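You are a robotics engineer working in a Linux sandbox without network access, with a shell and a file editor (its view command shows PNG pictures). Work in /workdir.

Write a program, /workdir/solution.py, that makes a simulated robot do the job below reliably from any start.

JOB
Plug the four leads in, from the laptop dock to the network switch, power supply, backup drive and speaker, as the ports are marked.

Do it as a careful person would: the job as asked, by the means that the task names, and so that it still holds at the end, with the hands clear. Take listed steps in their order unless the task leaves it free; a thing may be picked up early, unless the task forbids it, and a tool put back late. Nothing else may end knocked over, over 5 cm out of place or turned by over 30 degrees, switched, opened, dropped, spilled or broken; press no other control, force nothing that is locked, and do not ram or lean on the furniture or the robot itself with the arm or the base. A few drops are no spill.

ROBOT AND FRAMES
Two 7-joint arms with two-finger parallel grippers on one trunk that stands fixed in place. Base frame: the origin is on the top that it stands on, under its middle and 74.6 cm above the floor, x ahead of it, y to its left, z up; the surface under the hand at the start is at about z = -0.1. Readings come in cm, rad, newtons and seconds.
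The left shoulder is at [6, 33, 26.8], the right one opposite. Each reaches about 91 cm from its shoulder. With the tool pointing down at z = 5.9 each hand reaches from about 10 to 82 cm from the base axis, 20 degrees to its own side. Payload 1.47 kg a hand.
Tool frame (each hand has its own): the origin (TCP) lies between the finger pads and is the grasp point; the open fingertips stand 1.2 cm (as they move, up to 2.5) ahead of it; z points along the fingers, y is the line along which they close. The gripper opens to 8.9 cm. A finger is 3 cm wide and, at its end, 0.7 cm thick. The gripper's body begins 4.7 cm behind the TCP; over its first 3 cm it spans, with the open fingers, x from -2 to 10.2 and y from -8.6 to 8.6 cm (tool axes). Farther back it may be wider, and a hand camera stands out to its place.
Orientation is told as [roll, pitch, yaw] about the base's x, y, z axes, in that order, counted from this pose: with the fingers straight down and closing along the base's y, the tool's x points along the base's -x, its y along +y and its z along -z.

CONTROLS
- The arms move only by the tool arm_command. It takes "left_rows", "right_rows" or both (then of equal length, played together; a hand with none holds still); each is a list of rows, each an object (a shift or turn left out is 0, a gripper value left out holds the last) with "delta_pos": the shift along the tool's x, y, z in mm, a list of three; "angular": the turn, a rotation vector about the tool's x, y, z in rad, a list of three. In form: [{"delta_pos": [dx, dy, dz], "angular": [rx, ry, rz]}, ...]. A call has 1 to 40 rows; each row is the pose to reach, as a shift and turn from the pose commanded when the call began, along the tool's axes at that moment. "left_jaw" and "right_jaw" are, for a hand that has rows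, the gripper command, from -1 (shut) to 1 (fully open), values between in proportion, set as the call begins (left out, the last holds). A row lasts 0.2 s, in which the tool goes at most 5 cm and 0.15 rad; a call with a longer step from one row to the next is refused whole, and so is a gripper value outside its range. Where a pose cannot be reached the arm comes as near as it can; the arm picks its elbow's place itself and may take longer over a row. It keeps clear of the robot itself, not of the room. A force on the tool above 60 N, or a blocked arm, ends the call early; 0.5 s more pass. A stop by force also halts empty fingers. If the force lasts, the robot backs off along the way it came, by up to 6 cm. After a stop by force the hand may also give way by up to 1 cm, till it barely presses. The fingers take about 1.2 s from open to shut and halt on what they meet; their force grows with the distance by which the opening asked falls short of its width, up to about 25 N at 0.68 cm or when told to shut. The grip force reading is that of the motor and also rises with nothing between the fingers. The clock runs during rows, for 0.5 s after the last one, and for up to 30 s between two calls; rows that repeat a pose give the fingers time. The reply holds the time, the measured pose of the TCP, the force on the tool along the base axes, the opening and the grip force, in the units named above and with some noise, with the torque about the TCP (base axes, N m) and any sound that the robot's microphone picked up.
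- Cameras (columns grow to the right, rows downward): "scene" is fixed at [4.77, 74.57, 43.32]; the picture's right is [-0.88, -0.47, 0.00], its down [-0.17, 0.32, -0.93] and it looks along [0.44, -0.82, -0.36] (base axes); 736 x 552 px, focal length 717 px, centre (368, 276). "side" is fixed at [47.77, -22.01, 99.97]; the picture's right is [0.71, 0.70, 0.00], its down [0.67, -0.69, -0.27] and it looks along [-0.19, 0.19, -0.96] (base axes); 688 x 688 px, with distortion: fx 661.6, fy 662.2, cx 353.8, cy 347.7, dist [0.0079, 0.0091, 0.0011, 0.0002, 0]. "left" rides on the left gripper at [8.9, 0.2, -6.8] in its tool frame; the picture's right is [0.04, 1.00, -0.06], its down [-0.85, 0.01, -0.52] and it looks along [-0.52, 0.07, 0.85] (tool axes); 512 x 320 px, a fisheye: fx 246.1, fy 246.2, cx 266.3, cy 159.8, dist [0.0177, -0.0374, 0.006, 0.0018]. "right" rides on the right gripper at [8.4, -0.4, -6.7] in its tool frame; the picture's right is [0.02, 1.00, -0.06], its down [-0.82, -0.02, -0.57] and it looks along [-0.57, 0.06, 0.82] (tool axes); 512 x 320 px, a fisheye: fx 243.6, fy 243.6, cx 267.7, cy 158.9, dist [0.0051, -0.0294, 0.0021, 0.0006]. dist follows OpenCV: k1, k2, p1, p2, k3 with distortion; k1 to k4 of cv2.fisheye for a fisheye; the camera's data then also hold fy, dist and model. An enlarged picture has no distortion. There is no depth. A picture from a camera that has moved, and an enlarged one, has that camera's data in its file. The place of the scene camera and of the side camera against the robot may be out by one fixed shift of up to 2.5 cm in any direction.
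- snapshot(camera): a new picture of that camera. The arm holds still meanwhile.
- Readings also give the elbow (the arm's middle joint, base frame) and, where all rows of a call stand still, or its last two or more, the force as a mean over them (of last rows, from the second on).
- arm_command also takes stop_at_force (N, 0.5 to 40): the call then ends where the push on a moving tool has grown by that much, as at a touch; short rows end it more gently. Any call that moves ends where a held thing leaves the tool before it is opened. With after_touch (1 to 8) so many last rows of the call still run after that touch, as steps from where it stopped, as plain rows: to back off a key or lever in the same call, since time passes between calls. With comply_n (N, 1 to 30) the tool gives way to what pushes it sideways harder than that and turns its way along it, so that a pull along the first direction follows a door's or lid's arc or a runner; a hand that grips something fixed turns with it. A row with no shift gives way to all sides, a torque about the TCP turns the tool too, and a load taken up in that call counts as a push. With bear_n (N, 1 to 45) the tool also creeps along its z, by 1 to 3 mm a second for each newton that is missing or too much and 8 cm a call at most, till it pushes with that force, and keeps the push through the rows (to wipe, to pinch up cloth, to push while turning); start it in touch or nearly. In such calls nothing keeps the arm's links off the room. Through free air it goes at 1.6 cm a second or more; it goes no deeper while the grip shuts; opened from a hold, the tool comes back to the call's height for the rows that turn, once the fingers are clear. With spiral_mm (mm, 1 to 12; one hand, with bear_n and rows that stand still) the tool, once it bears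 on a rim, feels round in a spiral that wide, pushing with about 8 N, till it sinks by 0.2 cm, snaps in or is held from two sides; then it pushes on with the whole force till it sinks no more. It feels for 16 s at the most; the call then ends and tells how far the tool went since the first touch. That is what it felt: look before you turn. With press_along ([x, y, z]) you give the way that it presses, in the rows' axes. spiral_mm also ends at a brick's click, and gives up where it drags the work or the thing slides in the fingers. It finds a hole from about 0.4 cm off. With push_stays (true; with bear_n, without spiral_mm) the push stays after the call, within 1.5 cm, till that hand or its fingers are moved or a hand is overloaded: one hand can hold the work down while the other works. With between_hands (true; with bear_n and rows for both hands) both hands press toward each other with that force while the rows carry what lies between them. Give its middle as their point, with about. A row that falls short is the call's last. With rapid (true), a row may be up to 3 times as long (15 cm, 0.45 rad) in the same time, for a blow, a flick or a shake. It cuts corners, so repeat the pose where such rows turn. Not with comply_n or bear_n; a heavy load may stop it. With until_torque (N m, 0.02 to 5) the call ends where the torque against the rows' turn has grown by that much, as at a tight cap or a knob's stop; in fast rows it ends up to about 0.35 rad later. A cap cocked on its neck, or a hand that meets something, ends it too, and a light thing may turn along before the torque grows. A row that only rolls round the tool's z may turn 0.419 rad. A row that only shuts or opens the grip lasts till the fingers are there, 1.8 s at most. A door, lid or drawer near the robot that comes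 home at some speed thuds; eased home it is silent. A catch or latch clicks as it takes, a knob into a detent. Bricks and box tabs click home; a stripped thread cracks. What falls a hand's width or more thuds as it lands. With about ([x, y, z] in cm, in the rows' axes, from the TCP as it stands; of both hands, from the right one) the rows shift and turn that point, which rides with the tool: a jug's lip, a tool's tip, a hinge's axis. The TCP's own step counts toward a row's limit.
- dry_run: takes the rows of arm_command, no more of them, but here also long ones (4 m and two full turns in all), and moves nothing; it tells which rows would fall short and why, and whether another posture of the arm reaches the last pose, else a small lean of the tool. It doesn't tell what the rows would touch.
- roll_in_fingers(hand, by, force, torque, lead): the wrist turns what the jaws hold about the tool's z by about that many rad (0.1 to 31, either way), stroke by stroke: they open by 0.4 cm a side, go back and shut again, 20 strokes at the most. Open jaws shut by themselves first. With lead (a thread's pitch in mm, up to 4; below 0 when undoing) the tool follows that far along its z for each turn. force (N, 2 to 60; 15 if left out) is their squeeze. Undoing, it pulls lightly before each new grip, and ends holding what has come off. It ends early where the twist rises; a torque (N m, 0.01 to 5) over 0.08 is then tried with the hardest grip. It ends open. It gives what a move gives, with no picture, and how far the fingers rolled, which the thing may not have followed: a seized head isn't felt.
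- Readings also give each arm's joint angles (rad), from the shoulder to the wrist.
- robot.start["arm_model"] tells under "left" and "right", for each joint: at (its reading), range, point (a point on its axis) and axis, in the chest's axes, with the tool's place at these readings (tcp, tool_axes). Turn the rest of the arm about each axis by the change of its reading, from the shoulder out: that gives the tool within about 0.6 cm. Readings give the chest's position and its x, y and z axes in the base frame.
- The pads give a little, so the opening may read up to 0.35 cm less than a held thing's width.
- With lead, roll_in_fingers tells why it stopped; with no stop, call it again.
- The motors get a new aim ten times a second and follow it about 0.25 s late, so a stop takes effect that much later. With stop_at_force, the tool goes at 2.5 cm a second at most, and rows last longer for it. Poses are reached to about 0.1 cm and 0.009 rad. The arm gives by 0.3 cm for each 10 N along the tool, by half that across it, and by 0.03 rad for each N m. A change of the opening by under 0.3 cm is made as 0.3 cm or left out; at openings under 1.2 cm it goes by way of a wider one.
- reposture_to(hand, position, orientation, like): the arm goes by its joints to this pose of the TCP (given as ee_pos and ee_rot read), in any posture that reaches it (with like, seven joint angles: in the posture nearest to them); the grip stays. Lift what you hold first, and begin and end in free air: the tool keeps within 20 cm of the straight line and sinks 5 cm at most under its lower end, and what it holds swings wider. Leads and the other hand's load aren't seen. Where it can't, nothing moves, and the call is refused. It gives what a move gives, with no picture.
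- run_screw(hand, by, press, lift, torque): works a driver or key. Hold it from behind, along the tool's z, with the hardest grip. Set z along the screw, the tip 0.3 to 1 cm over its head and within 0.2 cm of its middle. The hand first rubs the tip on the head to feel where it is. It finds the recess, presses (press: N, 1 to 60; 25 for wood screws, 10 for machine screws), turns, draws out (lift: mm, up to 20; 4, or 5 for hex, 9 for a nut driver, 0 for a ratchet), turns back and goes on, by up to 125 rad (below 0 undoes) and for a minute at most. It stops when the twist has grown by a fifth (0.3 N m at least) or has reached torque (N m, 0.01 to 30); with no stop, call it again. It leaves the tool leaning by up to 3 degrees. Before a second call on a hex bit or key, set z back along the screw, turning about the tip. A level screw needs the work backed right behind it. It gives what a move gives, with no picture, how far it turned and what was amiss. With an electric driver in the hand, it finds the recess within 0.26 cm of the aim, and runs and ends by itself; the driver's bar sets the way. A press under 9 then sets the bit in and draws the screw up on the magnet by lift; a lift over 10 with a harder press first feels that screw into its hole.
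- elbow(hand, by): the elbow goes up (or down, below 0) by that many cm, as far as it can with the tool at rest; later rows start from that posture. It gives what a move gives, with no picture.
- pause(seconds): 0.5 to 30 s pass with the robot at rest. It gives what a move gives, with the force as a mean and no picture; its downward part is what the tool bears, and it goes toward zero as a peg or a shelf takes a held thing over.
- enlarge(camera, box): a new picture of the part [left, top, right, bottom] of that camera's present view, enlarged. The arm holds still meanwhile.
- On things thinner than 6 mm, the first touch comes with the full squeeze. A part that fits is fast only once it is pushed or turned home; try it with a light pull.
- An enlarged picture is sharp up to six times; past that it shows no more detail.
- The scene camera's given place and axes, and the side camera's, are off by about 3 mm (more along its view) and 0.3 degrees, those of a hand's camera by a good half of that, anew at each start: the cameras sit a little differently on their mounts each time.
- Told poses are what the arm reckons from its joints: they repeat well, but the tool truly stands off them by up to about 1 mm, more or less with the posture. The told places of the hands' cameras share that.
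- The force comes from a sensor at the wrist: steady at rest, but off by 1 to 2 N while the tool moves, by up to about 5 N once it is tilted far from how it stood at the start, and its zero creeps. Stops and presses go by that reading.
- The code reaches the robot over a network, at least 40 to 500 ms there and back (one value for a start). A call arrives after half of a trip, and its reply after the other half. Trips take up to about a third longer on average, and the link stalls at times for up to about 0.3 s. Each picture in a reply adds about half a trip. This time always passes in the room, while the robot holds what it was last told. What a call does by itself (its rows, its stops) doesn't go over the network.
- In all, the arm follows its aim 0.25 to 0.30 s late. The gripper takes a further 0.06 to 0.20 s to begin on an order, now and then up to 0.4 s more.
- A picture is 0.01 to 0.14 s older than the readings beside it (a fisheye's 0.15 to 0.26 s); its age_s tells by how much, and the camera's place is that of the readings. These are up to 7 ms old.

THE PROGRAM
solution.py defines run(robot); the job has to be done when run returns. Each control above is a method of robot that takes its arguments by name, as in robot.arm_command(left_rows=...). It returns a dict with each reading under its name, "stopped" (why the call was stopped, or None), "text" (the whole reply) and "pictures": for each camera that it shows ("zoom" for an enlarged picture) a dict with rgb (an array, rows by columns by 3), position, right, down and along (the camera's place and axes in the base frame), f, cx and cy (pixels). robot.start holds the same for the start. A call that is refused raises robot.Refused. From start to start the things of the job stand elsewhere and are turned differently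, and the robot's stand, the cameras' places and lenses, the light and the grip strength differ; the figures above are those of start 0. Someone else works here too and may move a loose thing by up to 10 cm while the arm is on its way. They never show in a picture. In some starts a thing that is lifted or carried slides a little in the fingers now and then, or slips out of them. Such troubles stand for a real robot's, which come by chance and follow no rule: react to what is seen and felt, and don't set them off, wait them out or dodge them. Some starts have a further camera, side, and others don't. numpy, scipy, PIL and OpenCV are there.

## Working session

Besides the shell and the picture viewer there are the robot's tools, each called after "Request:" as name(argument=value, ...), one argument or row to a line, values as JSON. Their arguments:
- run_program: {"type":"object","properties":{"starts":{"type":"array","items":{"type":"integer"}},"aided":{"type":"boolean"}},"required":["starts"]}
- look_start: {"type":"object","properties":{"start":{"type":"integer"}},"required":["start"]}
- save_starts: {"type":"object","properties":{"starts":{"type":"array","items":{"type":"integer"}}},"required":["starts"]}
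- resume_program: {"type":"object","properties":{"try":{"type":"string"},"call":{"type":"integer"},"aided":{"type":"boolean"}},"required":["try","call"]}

Start 0 reads:
clock: 0.0
left_ee_pos: [37.3, 11.9, 31.91]
left_ee_rot: [0.0, 0.0, 0.0]
left_wrist_force: [0.0, 0.0, 0.0]
left_wrist_torque: [0.0, 0.0, 0.0]
left_opening: 8.9
left_grasp_force: 0.1
left_joint angles: [0.833, -0.353, -0.199, 2.124, -0.07, 1.363, -2.484]
left_elbow: [3.2, 37.6, 56.1]
right_ee_pos: [36.26, -14.8, 32.17]
right_ee_rot: [0.0, 0.0, 0.0]
right_wrist_force: [0.0, 0.0, 0.0]
right_wrist_torque: [0.0, 0.0, 0.0]
right_opening: 8.9
right_grasp_force: 0.0
right_joint angles: [1.025, -0.469, -0.382, 2.183, -0.171, 1.4, -2.431]
right_elbow: [3.09, -41.59, 55.1]
chest position: [0.0, 0.01, 26.8]
chest axes: [[1.0, 0.0, 0.0], [0.0, 1.0, 0.0], [0.0, 0.0, 1.0]]
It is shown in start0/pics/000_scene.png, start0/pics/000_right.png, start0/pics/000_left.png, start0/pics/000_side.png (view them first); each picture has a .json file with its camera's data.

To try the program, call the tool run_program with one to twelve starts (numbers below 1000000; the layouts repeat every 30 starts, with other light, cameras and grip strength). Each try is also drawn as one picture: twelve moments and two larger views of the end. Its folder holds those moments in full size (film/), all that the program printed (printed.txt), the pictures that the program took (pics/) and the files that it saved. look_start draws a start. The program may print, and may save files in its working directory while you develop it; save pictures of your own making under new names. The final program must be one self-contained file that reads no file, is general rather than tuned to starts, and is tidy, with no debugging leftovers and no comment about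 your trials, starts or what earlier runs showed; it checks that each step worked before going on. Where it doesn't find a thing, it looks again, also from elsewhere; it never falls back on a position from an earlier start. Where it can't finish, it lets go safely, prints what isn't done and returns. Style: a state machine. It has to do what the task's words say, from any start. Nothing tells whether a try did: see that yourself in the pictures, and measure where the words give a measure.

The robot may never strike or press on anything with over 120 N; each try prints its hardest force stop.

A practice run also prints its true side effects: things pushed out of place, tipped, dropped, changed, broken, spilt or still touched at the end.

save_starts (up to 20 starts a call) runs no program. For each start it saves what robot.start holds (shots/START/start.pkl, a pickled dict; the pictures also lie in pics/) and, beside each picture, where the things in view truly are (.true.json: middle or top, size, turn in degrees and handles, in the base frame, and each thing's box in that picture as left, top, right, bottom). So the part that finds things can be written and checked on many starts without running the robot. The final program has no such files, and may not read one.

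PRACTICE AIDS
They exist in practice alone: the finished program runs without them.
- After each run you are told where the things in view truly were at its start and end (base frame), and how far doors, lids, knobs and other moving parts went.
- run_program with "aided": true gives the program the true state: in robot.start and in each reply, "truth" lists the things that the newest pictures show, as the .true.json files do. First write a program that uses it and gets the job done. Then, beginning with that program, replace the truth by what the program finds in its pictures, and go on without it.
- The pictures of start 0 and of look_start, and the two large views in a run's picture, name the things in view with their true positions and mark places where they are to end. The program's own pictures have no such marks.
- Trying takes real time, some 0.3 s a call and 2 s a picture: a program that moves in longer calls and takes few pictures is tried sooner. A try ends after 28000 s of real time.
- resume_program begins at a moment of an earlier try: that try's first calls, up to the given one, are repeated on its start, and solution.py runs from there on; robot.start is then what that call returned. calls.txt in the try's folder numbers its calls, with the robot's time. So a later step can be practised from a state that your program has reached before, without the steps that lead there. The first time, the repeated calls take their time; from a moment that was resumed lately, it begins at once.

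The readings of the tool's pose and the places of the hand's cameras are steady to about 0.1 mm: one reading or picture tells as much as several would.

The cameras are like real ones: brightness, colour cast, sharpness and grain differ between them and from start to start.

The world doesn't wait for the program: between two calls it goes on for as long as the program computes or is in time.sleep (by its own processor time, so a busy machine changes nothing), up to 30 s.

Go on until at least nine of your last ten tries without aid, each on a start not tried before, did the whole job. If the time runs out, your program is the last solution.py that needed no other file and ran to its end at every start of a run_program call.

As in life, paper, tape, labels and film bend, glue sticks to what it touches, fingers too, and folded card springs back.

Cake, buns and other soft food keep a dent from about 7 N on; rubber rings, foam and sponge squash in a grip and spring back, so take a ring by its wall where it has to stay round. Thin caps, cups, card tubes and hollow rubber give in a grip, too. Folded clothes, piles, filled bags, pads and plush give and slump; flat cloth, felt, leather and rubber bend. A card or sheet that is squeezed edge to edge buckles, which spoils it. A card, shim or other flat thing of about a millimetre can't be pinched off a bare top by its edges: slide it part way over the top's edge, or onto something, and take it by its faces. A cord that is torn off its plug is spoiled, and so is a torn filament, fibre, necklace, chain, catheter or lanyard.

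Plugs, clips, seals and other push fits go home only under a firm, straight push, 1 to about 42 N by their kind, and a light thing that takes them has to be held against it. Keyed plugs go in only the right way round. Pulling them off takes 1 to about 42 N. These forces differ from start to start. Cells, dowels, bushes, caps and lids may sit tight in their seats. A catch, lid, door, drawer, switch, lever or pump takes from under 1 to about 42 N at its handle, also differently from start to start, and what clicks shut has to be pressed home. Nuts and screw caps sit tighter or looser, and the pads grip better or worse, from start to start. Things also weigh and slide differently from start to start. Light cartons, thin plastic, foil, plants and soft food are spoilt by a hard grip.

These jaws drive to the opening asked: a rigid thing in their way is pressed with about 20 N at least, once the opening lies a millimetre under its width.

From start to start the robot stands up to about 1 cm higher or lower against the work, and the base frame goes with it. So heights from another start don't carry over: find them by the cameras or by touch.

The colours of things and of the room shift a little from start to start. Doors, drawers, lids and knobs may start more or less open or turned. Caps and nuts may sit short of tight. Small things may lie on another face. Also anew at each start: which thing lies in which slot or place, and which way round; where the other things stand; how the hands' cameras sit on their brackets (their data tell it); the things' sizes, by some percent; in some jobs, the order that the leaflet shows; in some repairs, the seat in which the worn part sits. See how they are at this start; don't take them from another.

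```bash
cd /workdir; ls -laR . | head -50; cat start0/pics/*.json; nproc; free -g; python -c "import cv2, scipy, numpy; print(cv2.__version__, scipy.__version__, numpy.__version__)"
```

```text
.:
total 16
drwxr-xr-x  4 agent agent 4096 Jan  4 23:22 .
drwxr-xr-x 22 root  root  4096 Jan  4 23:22 ..
drwxr-xr-x  2 agent agent 4096 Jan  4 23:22 pics
drwxr-xr-x  3 agent agent 4096 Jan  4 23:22 start0

./pics:
total 8
drwxr-xr-x 2 agent agent 4096 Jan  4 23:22 .
drwxr-xr-x 4 agent agent 4096 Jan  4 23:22 ..

./start0:
total 12
drwxr-xr-x 3 agent agent 4096 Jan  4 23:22 .
drwxr-xr-x 4 agent agent 4096 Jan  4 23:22 ..
drwxr-xr-x 2 agent agent 4096 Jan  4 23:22 pics

./start0/pics:
total 1740
drwxr-xr-x 2 agent agent   4096 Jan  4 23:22 .
drwxr-xr-x 3 agent agent   4096 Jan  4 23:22 ..
-rw-r--r-- 1 agent agent    269 Jan  1  1970 000_left.json
-rw-r--r-- 1 agent agent 222505 Jan  1  1970 000_left.png
-rw-r--r-- 1 agent agent    271 Jan  1  1970 000_right.json
-rw-r--r-- 1 agent agent 231763 Jan  1  1970 000_right.png
-rw-r--r-- 1 agent agent    194 Jan  1  1970 000_scene.json
-rw-r--r-- 1 agent agent 573432 Jan  1  1970 000_scene.png
-rw-r--r-- 1 agent agent    272 Jan  1  1970 000_side.json
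-rw-r--r-- 1 agent agent 722127 Jan  1  1970 000_side.png
{"position": [28.47, 12.13, 38.65], "right": [-0.0418, 0.9976, 0.0561], "down": [0.8517, 0.0062, 0.524], "along": [0.5224, 0.0696, -0.8498], "f": 246.1, "cx": 266.3, "cy": 159.8, "fy": 246.2, "dist": [0.0177, -0.0374, 0.006, 0.0018], "model": "fisheye", "age_s": 0.172}{"position": [27.8, -15.27, 38.93], "right": [-0.0229, 0.998, 0.0582], "down": [0.8216, -0.0144, 0.5699], "along": [0.5696, 0.0608, -0.8196], "f": 243.6, "cx": 267.7, "cy": 158.9, "fy": 243.6, "dist": [0.0051, -0.0294, 0.0021, 0.0006], "model": "fisheye", "age_s": 0.244}{"position": [4.77, 74.57, 43.32], "right": [-0.8828, -0.4698, 0.0], "down": [-0.1697, 0.3188, -0.9325], "along": [0.438, -0.8232, -0.3612], "f": 716.9, "cx": 368.0, "cy": 276.0, "age_s": 0.095}{"position": [47.77, -22.01, 99.97], "right": [0.7143, 0.6998, 0.0], "down": [0.6738, -0.6877, -0.2703], "along": [-0.1891, 0.1931, -0.9628], "f": 661.6, "cx": 353.8, "cy": 347.7, "fy": 662.2, "dist": [0.0079, 0.0091, 0.0011, 0.0002, 0], "model": "radial", "age_s": 0.082}2
               total        used        free      shared  buff/cache   available
Mem:               3           0           3           0           0           3
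Swap:              0           0           0
4.12.0 1.16.1 2.3.5
```

View /workdir/start0/pics/000_scene.png

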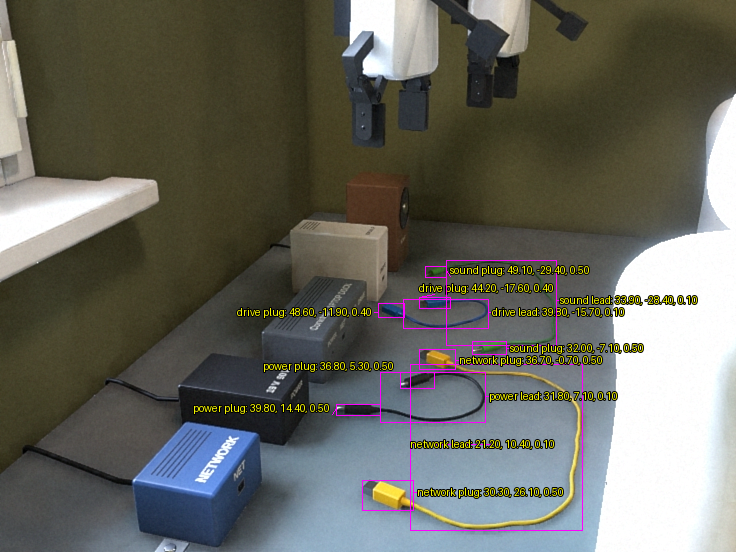

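View /workdir/start0/pics/000_side.png

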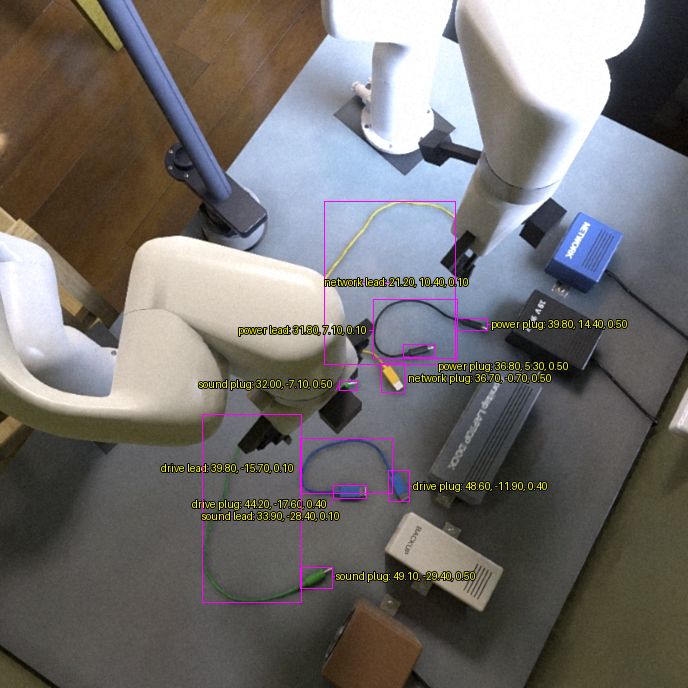

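View /workdir/start0/pics/000_left.png

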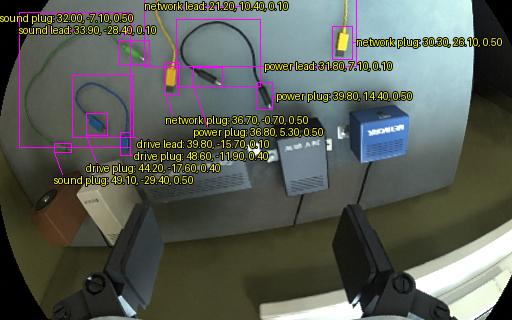

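View /workdir/start0/pics/000_right.png

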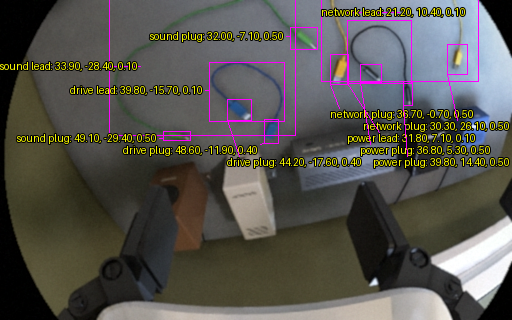

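Request:
save_starts(
  starts=[0,1,2,3,4,5,6,7,8,9,10,11,12,13,14,15,16,17,18,19],
)

```text
shots/0: start.pkl, pics/000_scene.true.json, pics/000_right.true.json, pics/000_left.true.json, pics/000_side.true.json
shots/1: start.pkl, pics/000_scene.true.json, pics/000_right.true.json, pics/000_left.true.json, pics/000_side.true.json
shots/2: start.pkl, pics/000_scene.true.json, pics/000_right.true.json, pics/000_left.true.json, pics/000_side.true.json
shots/3: start.pkl, pics/000_scene.true.json, pics/000_right.true.json, pics/000_left.true.json, pics/000_side.true.json
shots/4: start.pkl, pics/000_scene.true.json, pics/000_right.true.json, pics/000_left.true.json, pics/000_side.true.json
shots/5: start.pkl, pics/000_scene.true.json, pics/000_right.true.json, pics/000_left.true.json, pics/000_side.true.json
shots/6: start.pkl, pics/000_scene.true.json, pics/000_right.true.json, pics/000_left.true.json, pics/000_side.true.json
shots/7: start.pkl, pics/000_scene.true.json, pics/000_right.true.json, pics/000_left.true.json, pics/000_side.true.json
shots/8: start.pkl, pics/000_scene.true.json, pics/000_right.true.json, pics/000_left.true.json, pics/000_side.true.json
shots/9: start.pkl, pics/000_scene.true.json, pics/000_right.true.json, pics/000_left.true.json, pics/000_side.true.json
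shots/10: start.pkl, pics/000_scene.true.json, pics/000_right.true.json, pics/000_left.true.json, pics/000_side.true.json
shots/11: start.pkl, pics/000_scene.true.json, pics/000_right.true.json, pics/000_left.true.json, pics/000_side.true.json
shots/12: start.pkl, pics/000_scene.true.json, pics/000_right.true.json, pics/000_left.true.json, pics/000_side.true.json
shots/13: start.pkl, pics/000_scene.true.json, pics/000_right.true.json, pics/000_left.true.json, pics/000_side.true.json
shots/14: start.pkl, pics/000_scene.true.json, pics/000_right.true.json, pics/000_left.true.json, pics/000_side.true.json
shots/15: start.pkl, pics/000_scene.true.json, pics/000_right.true.json, pics/000_left.true.json, pics/000_side.true.json
shots/16: start.pkl, pics/000_scene.true.json, pics/000_right.true.json, pics/000_left.true.json, pics/000_side.true.json
shots/17: start.pkl, pics/000_scene.true.json, pics/000_right.true.json, pics/000_left.true.json, pics/000_side.true.json
shots/18: start.pkl, pics/000_scene.true.json, pics/000_right.true.json, pics/000_left.true.json, pics/000_side.true.json
shots/19: start.pkl, pics/000_scene.true.json, pics/000_right.true.json, pics/000_left.true.json, pics/000_side.true.json
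```

Request:
look_start(
  start=1,
)

```text
clock: 0.0
left_ee_pos: [38.39, 7.72, 37.0]
left_ee_rot: [0.0, -0.002, -0.002]
left_wrist_force: [0.0, 0.0, 0.0]
left_wrist_torque: [0.0, 0.0, 0.0]
left_opening: 8.88
left_grasp_force: 0.1
left_joint angles: [0.761, -0.222, -0.086, 1.868, -0.019, 1.494, -2.463]
left_elbow: [5.41, 34.21, 56.51]
right_ee_pos: [46.11, -23.21, 29.52]
right_ee_rot: [0.0, -0.002, -0.002]
right_wrist_force: [0.0, 0.0, 0.0]
right_wrist_torque: [0.0, 0.0, 0.0]
right_opening: 8.88
right_grasp_force: 0.0
right_joint angles: [1.604, -0.609, -1.072, 2.053, -0.532, 1.433, -2.44]
right_elbow: [11.1, -47.6, 52.29]
chest position: [0.01, 0.01, 26.83]
chest axes: [[1.0, -0.0004, 0.0], [0.0004, 1.0, 0.0], [0.0, 0.0, 1.0]]
pictures: runs/002_start1/pics/000_scene.png, runs/002_start1/pics/000_right.png, runs/002_start1/pics/000_left.png, runs/002_start1/pics/000_side.png
```

```bash
cd /workdir; ls shots/0 shots/0/pics; cat shots/0/pics/000_scene.true.json; echo; python -c "
import pickle
d=pickle.load(open('shots/0/start.pkl','rb'))
for k,v in d.items():
    if k=='pictures':
        for c,p in v.items(): print(c,{a:(b if a!='rgb' else b.shape) for a,b in p.items()})
    else: print(k,repr(v))
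"
```

```text
shots/0:
pics
start.pkl

shots/0/pics:
000_left.json
000_left.png
000_left.true.json
000_right.json
000_right.png
000_right.true.json
000_scene.json
000_scene.png
000_scene.true.json
000_side.json
000_side.png
000_side.true.json
{"time_s": 0.0, "things": [{"name": "network lead", "centre": [21.2, 10.4, 0.1], "corners": [[34.4, -0.3, 0.5], [28.0, 26.2, 0.5], [16.5, 21.8, 0.1], [21.5, -1.7, 0.1]], "top_z": 0.5, "box": [410, 364, 582, 530]}, {"name": "network plug", "centre": [36.7, -0.7, 0.5], "size": [1.5, 1.3, 5.0], "yaw": -101.0, "tilt": 90, "foot_top_z": [-0.1, 1.2], "box": [419, 349, 455, 369]}, {"name": "network plug", "centre": [30.3, 26.1, 0.5], "size": [1.5, 1.3, 5.0], "yaw": -94.0, "tilt": 90, "foot_top_z": [-0.1, 1.2], "box": [362, 480, 413, 510]}, {"name": "power lead", "centre": [31.8, 7.1, 0.1], "corners": [[37.8, 13.5, 0.4], [31.0, 11.4, 0.1], [29.0, 3.7, 0.1], [34.1, 1.5, 0.2]], "top_z": 0.4, "box": [380, 372, 485, 422]}, {"name": "power plug", "centre": [36.8, 5.3, 0.5], "size": [1.2, 1.2, 4.8], "yaw": -30.0, "tilt": 90, "foot_top_z": [-0.2, 1.1], "box": [400, 372, 434, 388]}, {"name": "power plug", "centre": [39.8, 14.4, 0.5], "size": [1.2, 1.2, 4.8], "yaw": -64.0, "tilt": 90, "foot_top_z": [-0.2, 1.1], "box": [336, 404, 380, 415]}, {"name": "drive lead", "centre": [39.8, -15.7, 0.1], "corners": [[46.5, -11.2, 0.3], [41.4, -10.4, 0.1], [36.6, -19.5, 0.1], [39.7, -21.7, 0.1]], "top_z": 0.3, "box": [403, 299, 488, 328]}, {"name": "drive plug", "centre": [48.6, -11.9, 0.4], "size": [1.7, 1.0, 4.8], "yaw": -109.0, "tilt": 90, "foot_top_z": [-0.1, 0.9], "box": [378, 303, 404, 317]}, {"name": "drive plug", "centre": [44.2, -17.6, 0.4], "size": [1.7, 1.0, 4.8], "yaw": -44.0, "tilt": 90, "foot_top_z": [-0.1, 0.9], "box": [419, 297, 450, 308]}, {"name":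 "sound lead", "centre": [33.9, -28.4, 0.1], "corners": [[48.4, -31.6, 0.4], [30.6, -9.0, 0.4], [25.5, -14.5, 0.1], [39.0, -40.3, 0.1]], "top_z": 0.4, "box": [446, 260, 556, 345]}, {"name": "sound plug", "centre": [32.0, -7.1, 0.5], "size": [1.2, 1.2, 5.1], "yaw": -36.0, "tilt": 90, "foot_top_z": [-0.2, 1.1], "box": [472, 341, 506, 354]}, {"name": "sound plug", "centre": [49.1, -29.4, 0.5], "size": [1.2, 1.2, 5.1], "yaw": -17.0, "tilt": 90, "foot_top_z": [-0.2, 1.1], "box": [425, 266, 446, 277]}]}
stopped None
text 'clock: 0.0\nleft_ee_pos: [37.3, 11.9, 31.91]\nleft_ee_rot: [0.0, 0.0, 0.0]\nleft_wrist_force: [0.0, 0.0, 0.0]\nleft_wrist_torque: [0.0, 0.0, 0.0]\nleft_opening: 8.9\nleft_grasp_force: 0.1\nleft_joint angles: [0.833, -0.353, -0.199, 2.124, -0.07, 1.363, -2.484]\nleft_elbow: [3.2, 37.6, 56.1]\nright_ee_pos: [36.26, -14.8, 32.17]\nright_ee_rot: [0.0, 0.0, 0.0]\nright_wrist_force: [0.0, 0.0, 0.0]\nright_wrist_torque: [0.0, 0.0, 0.0]\nright_opening: 8.9\nright_grasp_force: 0.0\nright_joint angles: [1.025, -0.469, -0.382, 2.183, -0.171, 1.4, -2.431]\nright_elbow: [3.09, -41.59, 55.1]\nchest position: [0.0, 0.01, 26.8]\nchest axes: [[1.0, 0.0, 0.0], [0.0, 1.0, 0.0], [0.0, 0.0, 1.0]]'
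clock 0.0
left_ee_pos [37.3, 11.9, 31.91]
left_ee_rot [0.0, 0.0, 0.0]
left_wrist_force [0.0, 0.0, 0.0]
left_wrist_torque [0.0, 0.0, 0.0]
left_opening 8.9
left_grasp_force 0.1
left_joint angles [0.833, -0.353, -0.199, 2.124, -0.07, 1.363, -2.484]
left_elbow [3.2, 37.6, 56.1]
right_ee_pos [36.26, -14.8, 32.17]
right_ee_rot [0.0, 0.0, 0.0]
right_wrist_force [0.0, 0.0, 0.0]
right_wrist_torque [0.0, 0.0, 0.0]
right_opening 8.9
right_grasp_force 0.0
right_joint angles [1.025, -0.469, -0.382, 2.183, -0.171, 1.4, -2.431]
right_elbow [3.09, -41.59, 55.1]
chest position [0.0, 0.01, 26.8]
chest axes [[1.0, 0.0, 0.0], [0.0, 1.0, 0.0], [0.0, 0.0, 1.0]]
scene {'position': array([ 4.77, 74.57, 43.32]), 'right': array([-0.8828, -0.4698,  0.    ]), 'down': array([-0.1697,  0.3188, -0.9325]), 'along': array([ 0.438 , -0.8232, -0.3612]), 'f': 716.9, 'cx': 368.0, 'cy': 276.0, 'age_s': 0.095, 'rgb': (552, 736, 3)}
right {'position': array([ 27.8 , -15.27,  38.93]), 'right': array([-0.0229,  0.998 ,  0.0582]), 'down': array([ 0.8216, -0.0144,  0.5699]), 'along': array([ 0.5696,  0.0608, -0.8196]), 'f': 243.6, 'cx': 267.7, 'cy': 158.9, 'fy': 243.6, 'dist': array([ 0.0051, -0.0294,  0.0021,  0.0006]), 'model': 'fisheye', 'age_s': 0.244, 'rgb': (320, 512, 3)}
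left {'position': array([28.47, 12.13, 38.65]), 'right': array([-0.0418,  0.9976,  0.0561]), 'down': array([0.8517, 0.0062, 0.524 ]), 'along': array([ 0.5224,  0.0696, -0.8498]), 'f': 246.1, 'cx': 266.3, 'cy': 159.8, 'fy': 246.2, 'dist': array([ 0.0177, -0.0374,  0.006 ,  0.0018]), 'model': 'fisheye', 'age_s': 0.172, 'rgb': (320, 512, 3)}
side {'position': array([ 47.77, -22.01,  99.97]), 'right': array([0.7143, 0.6998, 0.    ]), 'down': array([ 0.6738, -0.6877, -0.2703]), 'along': array([-0.1891,  0.1931, -0.9628]), 'f': 661.6, 'cx': 353.8, 'cy': 347.7, 'fy': 662.2, 'dist': array([0.0079, 0.0091, 0.0011, 0.0002, 0.    ]), 'model': 'radial', 'age_s': 0.082, 'rgb': (688, 688, 3)}
arm_model {'left': {'at': [0.83217, -0.35238, -0.19967, 2.12494, -0.06999, 1.36345, -2.48291], 'range': [[-3.05433, 3.05433], [-2.02458, 2.05949], [-3.05433, 3.05433], [-0.05236, 3.15905], [-3.05433, 3.05433], [-1.65806, 3.10669], [-3.05433, 3.05433]], 'point': [[6.0, 33.0, 0.0], [6.0, 33.0, 0.0], [-0.81, 40.48, 27.5], [3.21, 37.61, 29.28], [31.3, 16.54, 29.78], [31.3, 16.54, 29.78], [37.31, 11.89, 20.08]], 'axis': [[0.0, 0.0, -1.0], [0.7394, 0.6733, 0.0], [0.2323, -0.2552, -0.9386], [0.5994, 0.7975, -0.0684], [-0.7736, 0.5992, 0.2062], [0.6123, 0.7906, 0.0], [0.0003, -0.0002, 1.0]], 'slides': [False, False, False, False, False, False, False], 'tcp': [37.3, 11.89, 5.1], 'tool_axes': [[-1.0, 0.0003, 0.0004], [0.0003, 1.0, 0.0002], [-0.0003, 0.0002, -1.0]]}, 'right': {'at': [1.02503, -0.4688, -0.3817, 2.18323, -0.17174, 1.39975, -2.43089], 'range': [[-3.05433, 3.05433], [-2.02458, 2.05949], [-3.05433, 3.05433], [-0.05236, 3.15905], [-3.05433, 3.05433], [-1.65806, 3.10669], [-3.05433, 3.05433]], 'point': [[6.0, -33.0, 0.0], [6.0, -33.0, 0.0], [-0.87, -44.31, 26.14], [3.06, -41.61, 28.34], [30.49, -19.76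, 30.06], [30.49, -19.76, 30.06], [36.25, -14.8, 20.36]], 'axis': [[0.0, 0.0, 1.0], [-0.8547, 0.5191, 0.0], [-0.2345, -0.3862, 0.8921], [-0.6207, 0.7658, 0.1683], [0.747, 0.6428, -0.1697], [-0.6523, 0.758, -0.0001], [0.0004, 0.0003, -1.0]], 'slides': [False, False, False, False, False, False, False], 'tcp': [36.26, -14.79, 5.38], 'tool_axes': [[-1.0, 0.0002, -0.0004], [0.0002, 1.0, 0.0003], [0.0004, 0.0003, -1.0]]}}
```

View /workdir/runs/002_start1/pics/000_scene.png

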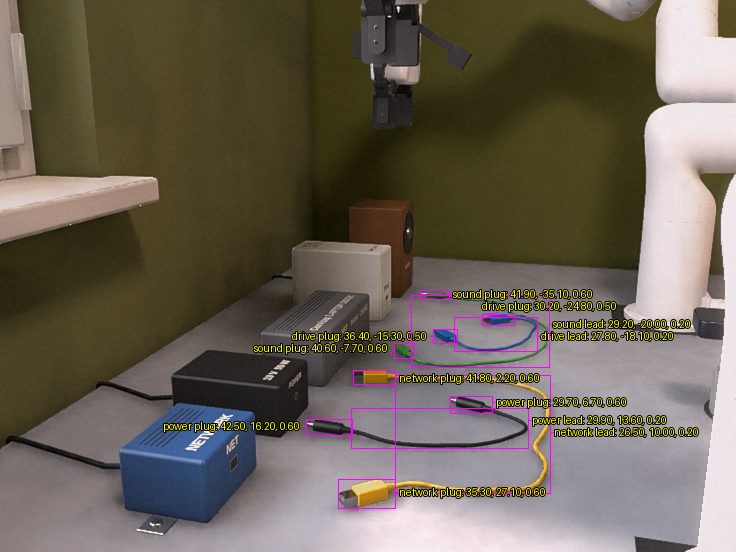

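Request:
save_starts(
  starts=[20,21,22,23,24,25,26,27,28,29],
)

```text
shots/20: start.pkl, pics/000_scene.true.json, pics/000_right.true.json, pics/000_left.true.json, pics/000_side.true.json
shots/21: start.pkl, pics/000_scene.true.json, pics/000_right.true.json, pics/000_left.true.json, pics/000_side.true.json
shots/22: start.pkl, pics/000_scene.true.json, pics/000_right.true.json, pics/000_left.true.json, pics/000_side.true.json
shots/23: start.pkl, pics/000_scene.true.json, pics/000_right.true.json, pics/000_left.true.json, pics/000_side.true.json
shots/24: start.pkl, pics/000_scene.true.json, pics/000_right.true.json, pics/000_left.true.json, pics/000_side.true.json
shots/25: start.pkl, pics/000_scene.true.json, pics/000_right.true.json, pics/000_left.true.json, pics/000_side.true.json
shots/26: start.pkl, pics/000_scene.true.json, pics/000_right.true.json, pics/000_left.true.json, pics/000_side.true.json
shots/27: start.pkl, pics/000_scene.true.json, pics/000_right.true.json, pics/000_left.true.json, pics/000_side.true.json
shots/28: start.pkl, pics/000_scene.true.json, pics/000_right.true.json, pics/000_left.true.json, pics/000_side.true.json
shots/29: start.pkl, pics/000_scene.true.json, pics/000_right.true.json, pics/000_left.true.json, pics/000_side.true.json
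```

```bash
cd /workdir; mkdir -p dev out; cat > dev/sheet.py <<'E'
import pickle,cv2,numpy as np,sys
def sheet(ims,cols,w=None):
    if w: ims=[cv2.resize(i,(w,int(i.shape[0]*w/i.shape[1])),interpolation=cv2.INTER_AREA) for i in ims]
    H=max(i.shape[0] for i in ims);W=max(i.shape[1] for i in ims)
    rows=(len(ims)+cols-1)//cols
    o=np.zeros((rows*H,cols*W,3),np.uint8)
    for k,i in enumerate(ims): o[k//cols*H:k//cols*H+i.shape[0],k%cols*W:k%cols*W+i.shape[1]]=i
    return o
if __name__=='__main__':
    for a in (0,12):
        ims=[]
        for s in range(a,a+12):
            d=pickle.load(open(f'shots/{s}/start.pkl','rb'))
            i=d['pictures']['scene']['rgb'][:,:,::-1].copy()
            cv2.putText(i,str(s),(10,40),0,1.3,(0,255,255),3); ims.append(i)
        cv2.imwrite(f'out/scene{a}.png',sheet(ims,4,490))
    for s in range(30):
        d=pickle.load(open(f'shots/{s}/start.pkl','rb'))
        print(s,d['left_ee_pos'],d['right_ee_pos'],d['chest position'],{c:(p['position'].tolist(),p['f'],p['rgb'].shape[:2]) for c,p in d['pictures'].items() if c in('scene','side')})
E
python dev/sheet.py
```

```text
0 [37.3, 11.9, 31.91] [36.26, -14.8, 32.17] [0.0, 0.01, 26.8] {'scene': ([4.77, 74.57, 43.32], 716.9, (552, 736)), 'side': ([47.77, -22.01, 99.97], 661.6, (688, 688))}
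1 [38.39, 7.72, 37.0] [46.11, -23.21, 29.52] [0.01, 0.01, 26.83] {'scene': ([18.66, 79.36, 33.14], 733.3, (552, 736)), 'side': ([5.83, 2.29, 100.98], 787.2, (688, 688))}
2 [43.84, 14.78, 27.59] [45.11, -21.25, 30.7] [-0.01, 0.0, 26.8] {'scene': ([-3.15, -42.89, 86.13], 758.3, (552, 736)), 'side': ([22.89, 77.4, 50.26], 847.6, (688, 688))}
3 [37.76, 10.16, 33.73] [46.95, -18.8, 26.61] [-0.01, 0.01, 26.77] {'scene': ([-2.27, 7.65, 97.49], 592.5, (552, 736)), 'side': ([8.31, 75.41, 45.63], 872.5, (688, 688))}
4 [40.59, 22.24, 32.28] [42.06, -19.35, 31.0] [-0.01, 0.01, 26.8] {'scene': ([24.03, 83.85, 44.0], 734.5, (552, 736)), 'side': ([11.35, -8.47, 101.74], 778.5, (688, 688))}
5 [40.15, 23.03, 30.24] [43.46, -15.82, 27.09] [0.0, -0.02, 26.81] {'scene': ([25.17, 78.04, 66.2], 627.6, (552, 736)), 'side': ([13.68, 4.67, 103.58], 813.7, (688, 688))}
6 [42.76, 17.65, 28.78] [35.99, -15.61, 33.34] [-0.01, 0.01, 26.8] {'scene': ([14.32, 5.7, 105.47], 629.6, (552, 736)), 'side': ([13.29, 79.32, 42.52], 897.0, (688, 688))}
7 [37.24, 27.54, 31.67] [38.73, -6.03, 30.86] [0.0, 0.01, 26.8] {'scene': ([-1.02, 81.43, 48.45], 758.3, (552, 736)), 'side': ([44.48, 15.45, 102.17], 718.6, (688, 688))}
8 [43.08, 26.15, 32.85] [43.35, -16.27, 25.49] [0.0, -0.0, 26.8] {'scene': ([14.59, 84.08, 35.71], 741.5, (552, 736)), 'side': ([-4.54, -13.17, 95.97], 736.9, (688, 688))}
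9 [42.24, 18.88, 28.08] [37.91, -9.84, 29.05] [-0.01, 0.01, 26.81] {'scene': ([29.5, 73.15, 73.03], 627.6, (552, 736)), 'side': ([-6.33, 118.85, 46.67], 966.2, (688, 688))}
10 [36.2, 14.99, 34.04] [46.53, -19.77, 28.07] [-0.01, -0.01, 26.8] {'scene': ([9.22, 83.26, 38.64], 758.3, (552, 736)), 'side': ([-62.78, 132.32, 49.29], 937.8, (688, 688))}
11 [43.11, 16.97, 25.6] [41.43, -20.8, 25.45] [-0.03, -0.01, 26.8] {'scene': ([10.16, 79.33, 42.92], 758.3, (552, 736)), 'side': ([-3.53, -3.23, 98.52], 789.8, (688, 688))}
12 [40.06, 50.03, 32.71] [38.98, 3.23, 28.97] [0.0, -0.0, 26.8] {'scene': ([-16.14, 91.88, 34.55], 758.3, (552, 736)), 'side': ([-93.62, 108.12, 76.58], 956.6, (688, 688))}
13 [42.31, 18.78, 31.37] [38.23, -8.49, 29.04] [0.0, 0.0, 26.83] {'scene': ([10.2, -0.9, 100.8], 605.8, (552, 736)), 'side': ([1.81, 80.06, 45.13], 956.6, (688, 688))}
14 [40.72, 22.02, 26.13] [35.81, -15.8, 35.52] [0.01, 0.0, 26.81] {'scene': ([2.79, 82.3, 33.49], 758.3, (552, 736)), 'side': ([3.05, -21.17, 96.42], 753.5, (688, 688))}
15 [42.31, 18.73, 28.96] [35.9, -15.59, 32.27] [-0.0, 0.0, 26.79] {'scene': ([-1.45, 76.28, 45.91], 758.3, (552, 736)), 'side': ([58.72, 76.92, 50.64], 805.7, (688, 688))}
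16 [34.66, 18.17, 35.12] [36.14, -15.01, 33.06] [-0.01, 0.01, 26.8] {'scene': ([-3.16, -11.35, 137.4], 758.3, (552, 736)), 'side': ([17.22, 85.44, 49.23], 809.3, (688, 688))}
17 [38.23, 8.32, 36.4] [38.48, -25.76, 30.34] [-0.02, 0.0, 26.79] {'scene': ([17.59, -9.95, 104.11], 644.9, (552, 736)), 'side': ([29.42, 75.87, 41.48], 820.8, (688, 688))}
18 [39.85, 23.58, 30.6] [44.64, -12.03, 27.4] [0.02, -0.0, 26.79] {'scene': ([5.78, 74.27, 70.58], 728.0, (552, 736)), 'side': ([40.68, 122.18, 61.19], 919.3, (688, 688))}
19 [39.44, 24.2, 33.2] [44.98, -10.99, 26.36] [-0.01, -0.0, 26.79] {'scene': ([11.73, 30.81, 97.92], 758.3, (552, 736)), 'side': ([21.56, 80.46, 52.83], 899.7, (688, 688))}
20 [42.94, 17.24, 30.03] [41.51, -20.54, 27.82] [0.0, 0.01, 26.79] {'scene': ([8.63, 9.87, 102.49], 626.9, (552, 736)), 'side': ([6.84, 77.15, 50.92], 875.4, (688, 688))}
21 [42.58, 18.15, 27.53] [36.49, -14.31, 32.51] [-0.0, 0.02, 26.8] {'scene': ([12.05, 79.53, 50.46], 758.3, (552, 736)), 'side': ([12.0, 5.32, 102.68], 799.9, (688, 688))}
22 [41.28, 20.96, 32.41] [35.78, -15.86, 35.72] [-0.0, -0.01, 26.81] {'scene': ([4.41, 77.05, 31.46], 758.3, (552, 736)), 'side': ([45.97, 2.99, 101.85], 786.5, (688, 688))}
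23 [42.59, 18.01, 28.57] [45.67, -21.28, 28.35] [0.0, -0.02, 26.81] {'scene': ([15.49, 0.38, 103.88], 606.7, (552, 736)), 'side': ([19.89, 76.94, 45.42], 894.8, (688, 688))}
24 [42.26, 18.92, 29.97] [35.85, -15.77, 33.43] [-0.0, 0.0, 26.8] {'scene': ([7.37, 80.52, 34.6], 758.3, (552, 736)), 'side': ([4.38, 2.49, 99.78], 820.8, (688, 688))}
25 [37.75, 10.32, 33.28] [41.1, -21.28, 28.89] [0.0, -0.0, 26.8] {'scene': ([5.98, -23.48, 98.28], 682.3, (552, 736)), 'side': ([6.28, 71.67, 36.81], 818.8, (688, 688))}
26 [39.92, 50.14, 32.72] [46.24, -2.83, 33.75] [-0.0, -0.01, 26.81] {'scene': ([15.38, 87.08, 62.47], 578.4, (552, 736)), 'side': ([-95.3, 102.64, 69.22], 947.2, (688, 688))}
27 [41.37, 20.7, 27.79] [43.12, -16.76, 30.17] [0.0, -0.01, 26.82] {'scene': ([0.19, 81.88, 37.32], 758.3, (552, 736)), 'side': ([1.21, -3.02, 101.17], 793.4, (688, 688))}
28 [37.44, 11.48, 32.8] [43.83, -14.9, 26.5] [-0.01, -0.0, 26.8] {'scene': ([27.5, 83.08, 38.45], 758.3, (552, 736)), 'side': ([-11.72, 10.83, 131.94], 947.2, (688, 688))}
29 [44.2, 22.81, 26.87] [37.24, -12.17, 32.34] [0.01, 0.01, 26.79] {'scene': ([30.72, 69.91, 73.22], 758.3, (552, 736)), 'side': ([16.41, 0.19, 102.52], 698.2, (688, 688))}
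```

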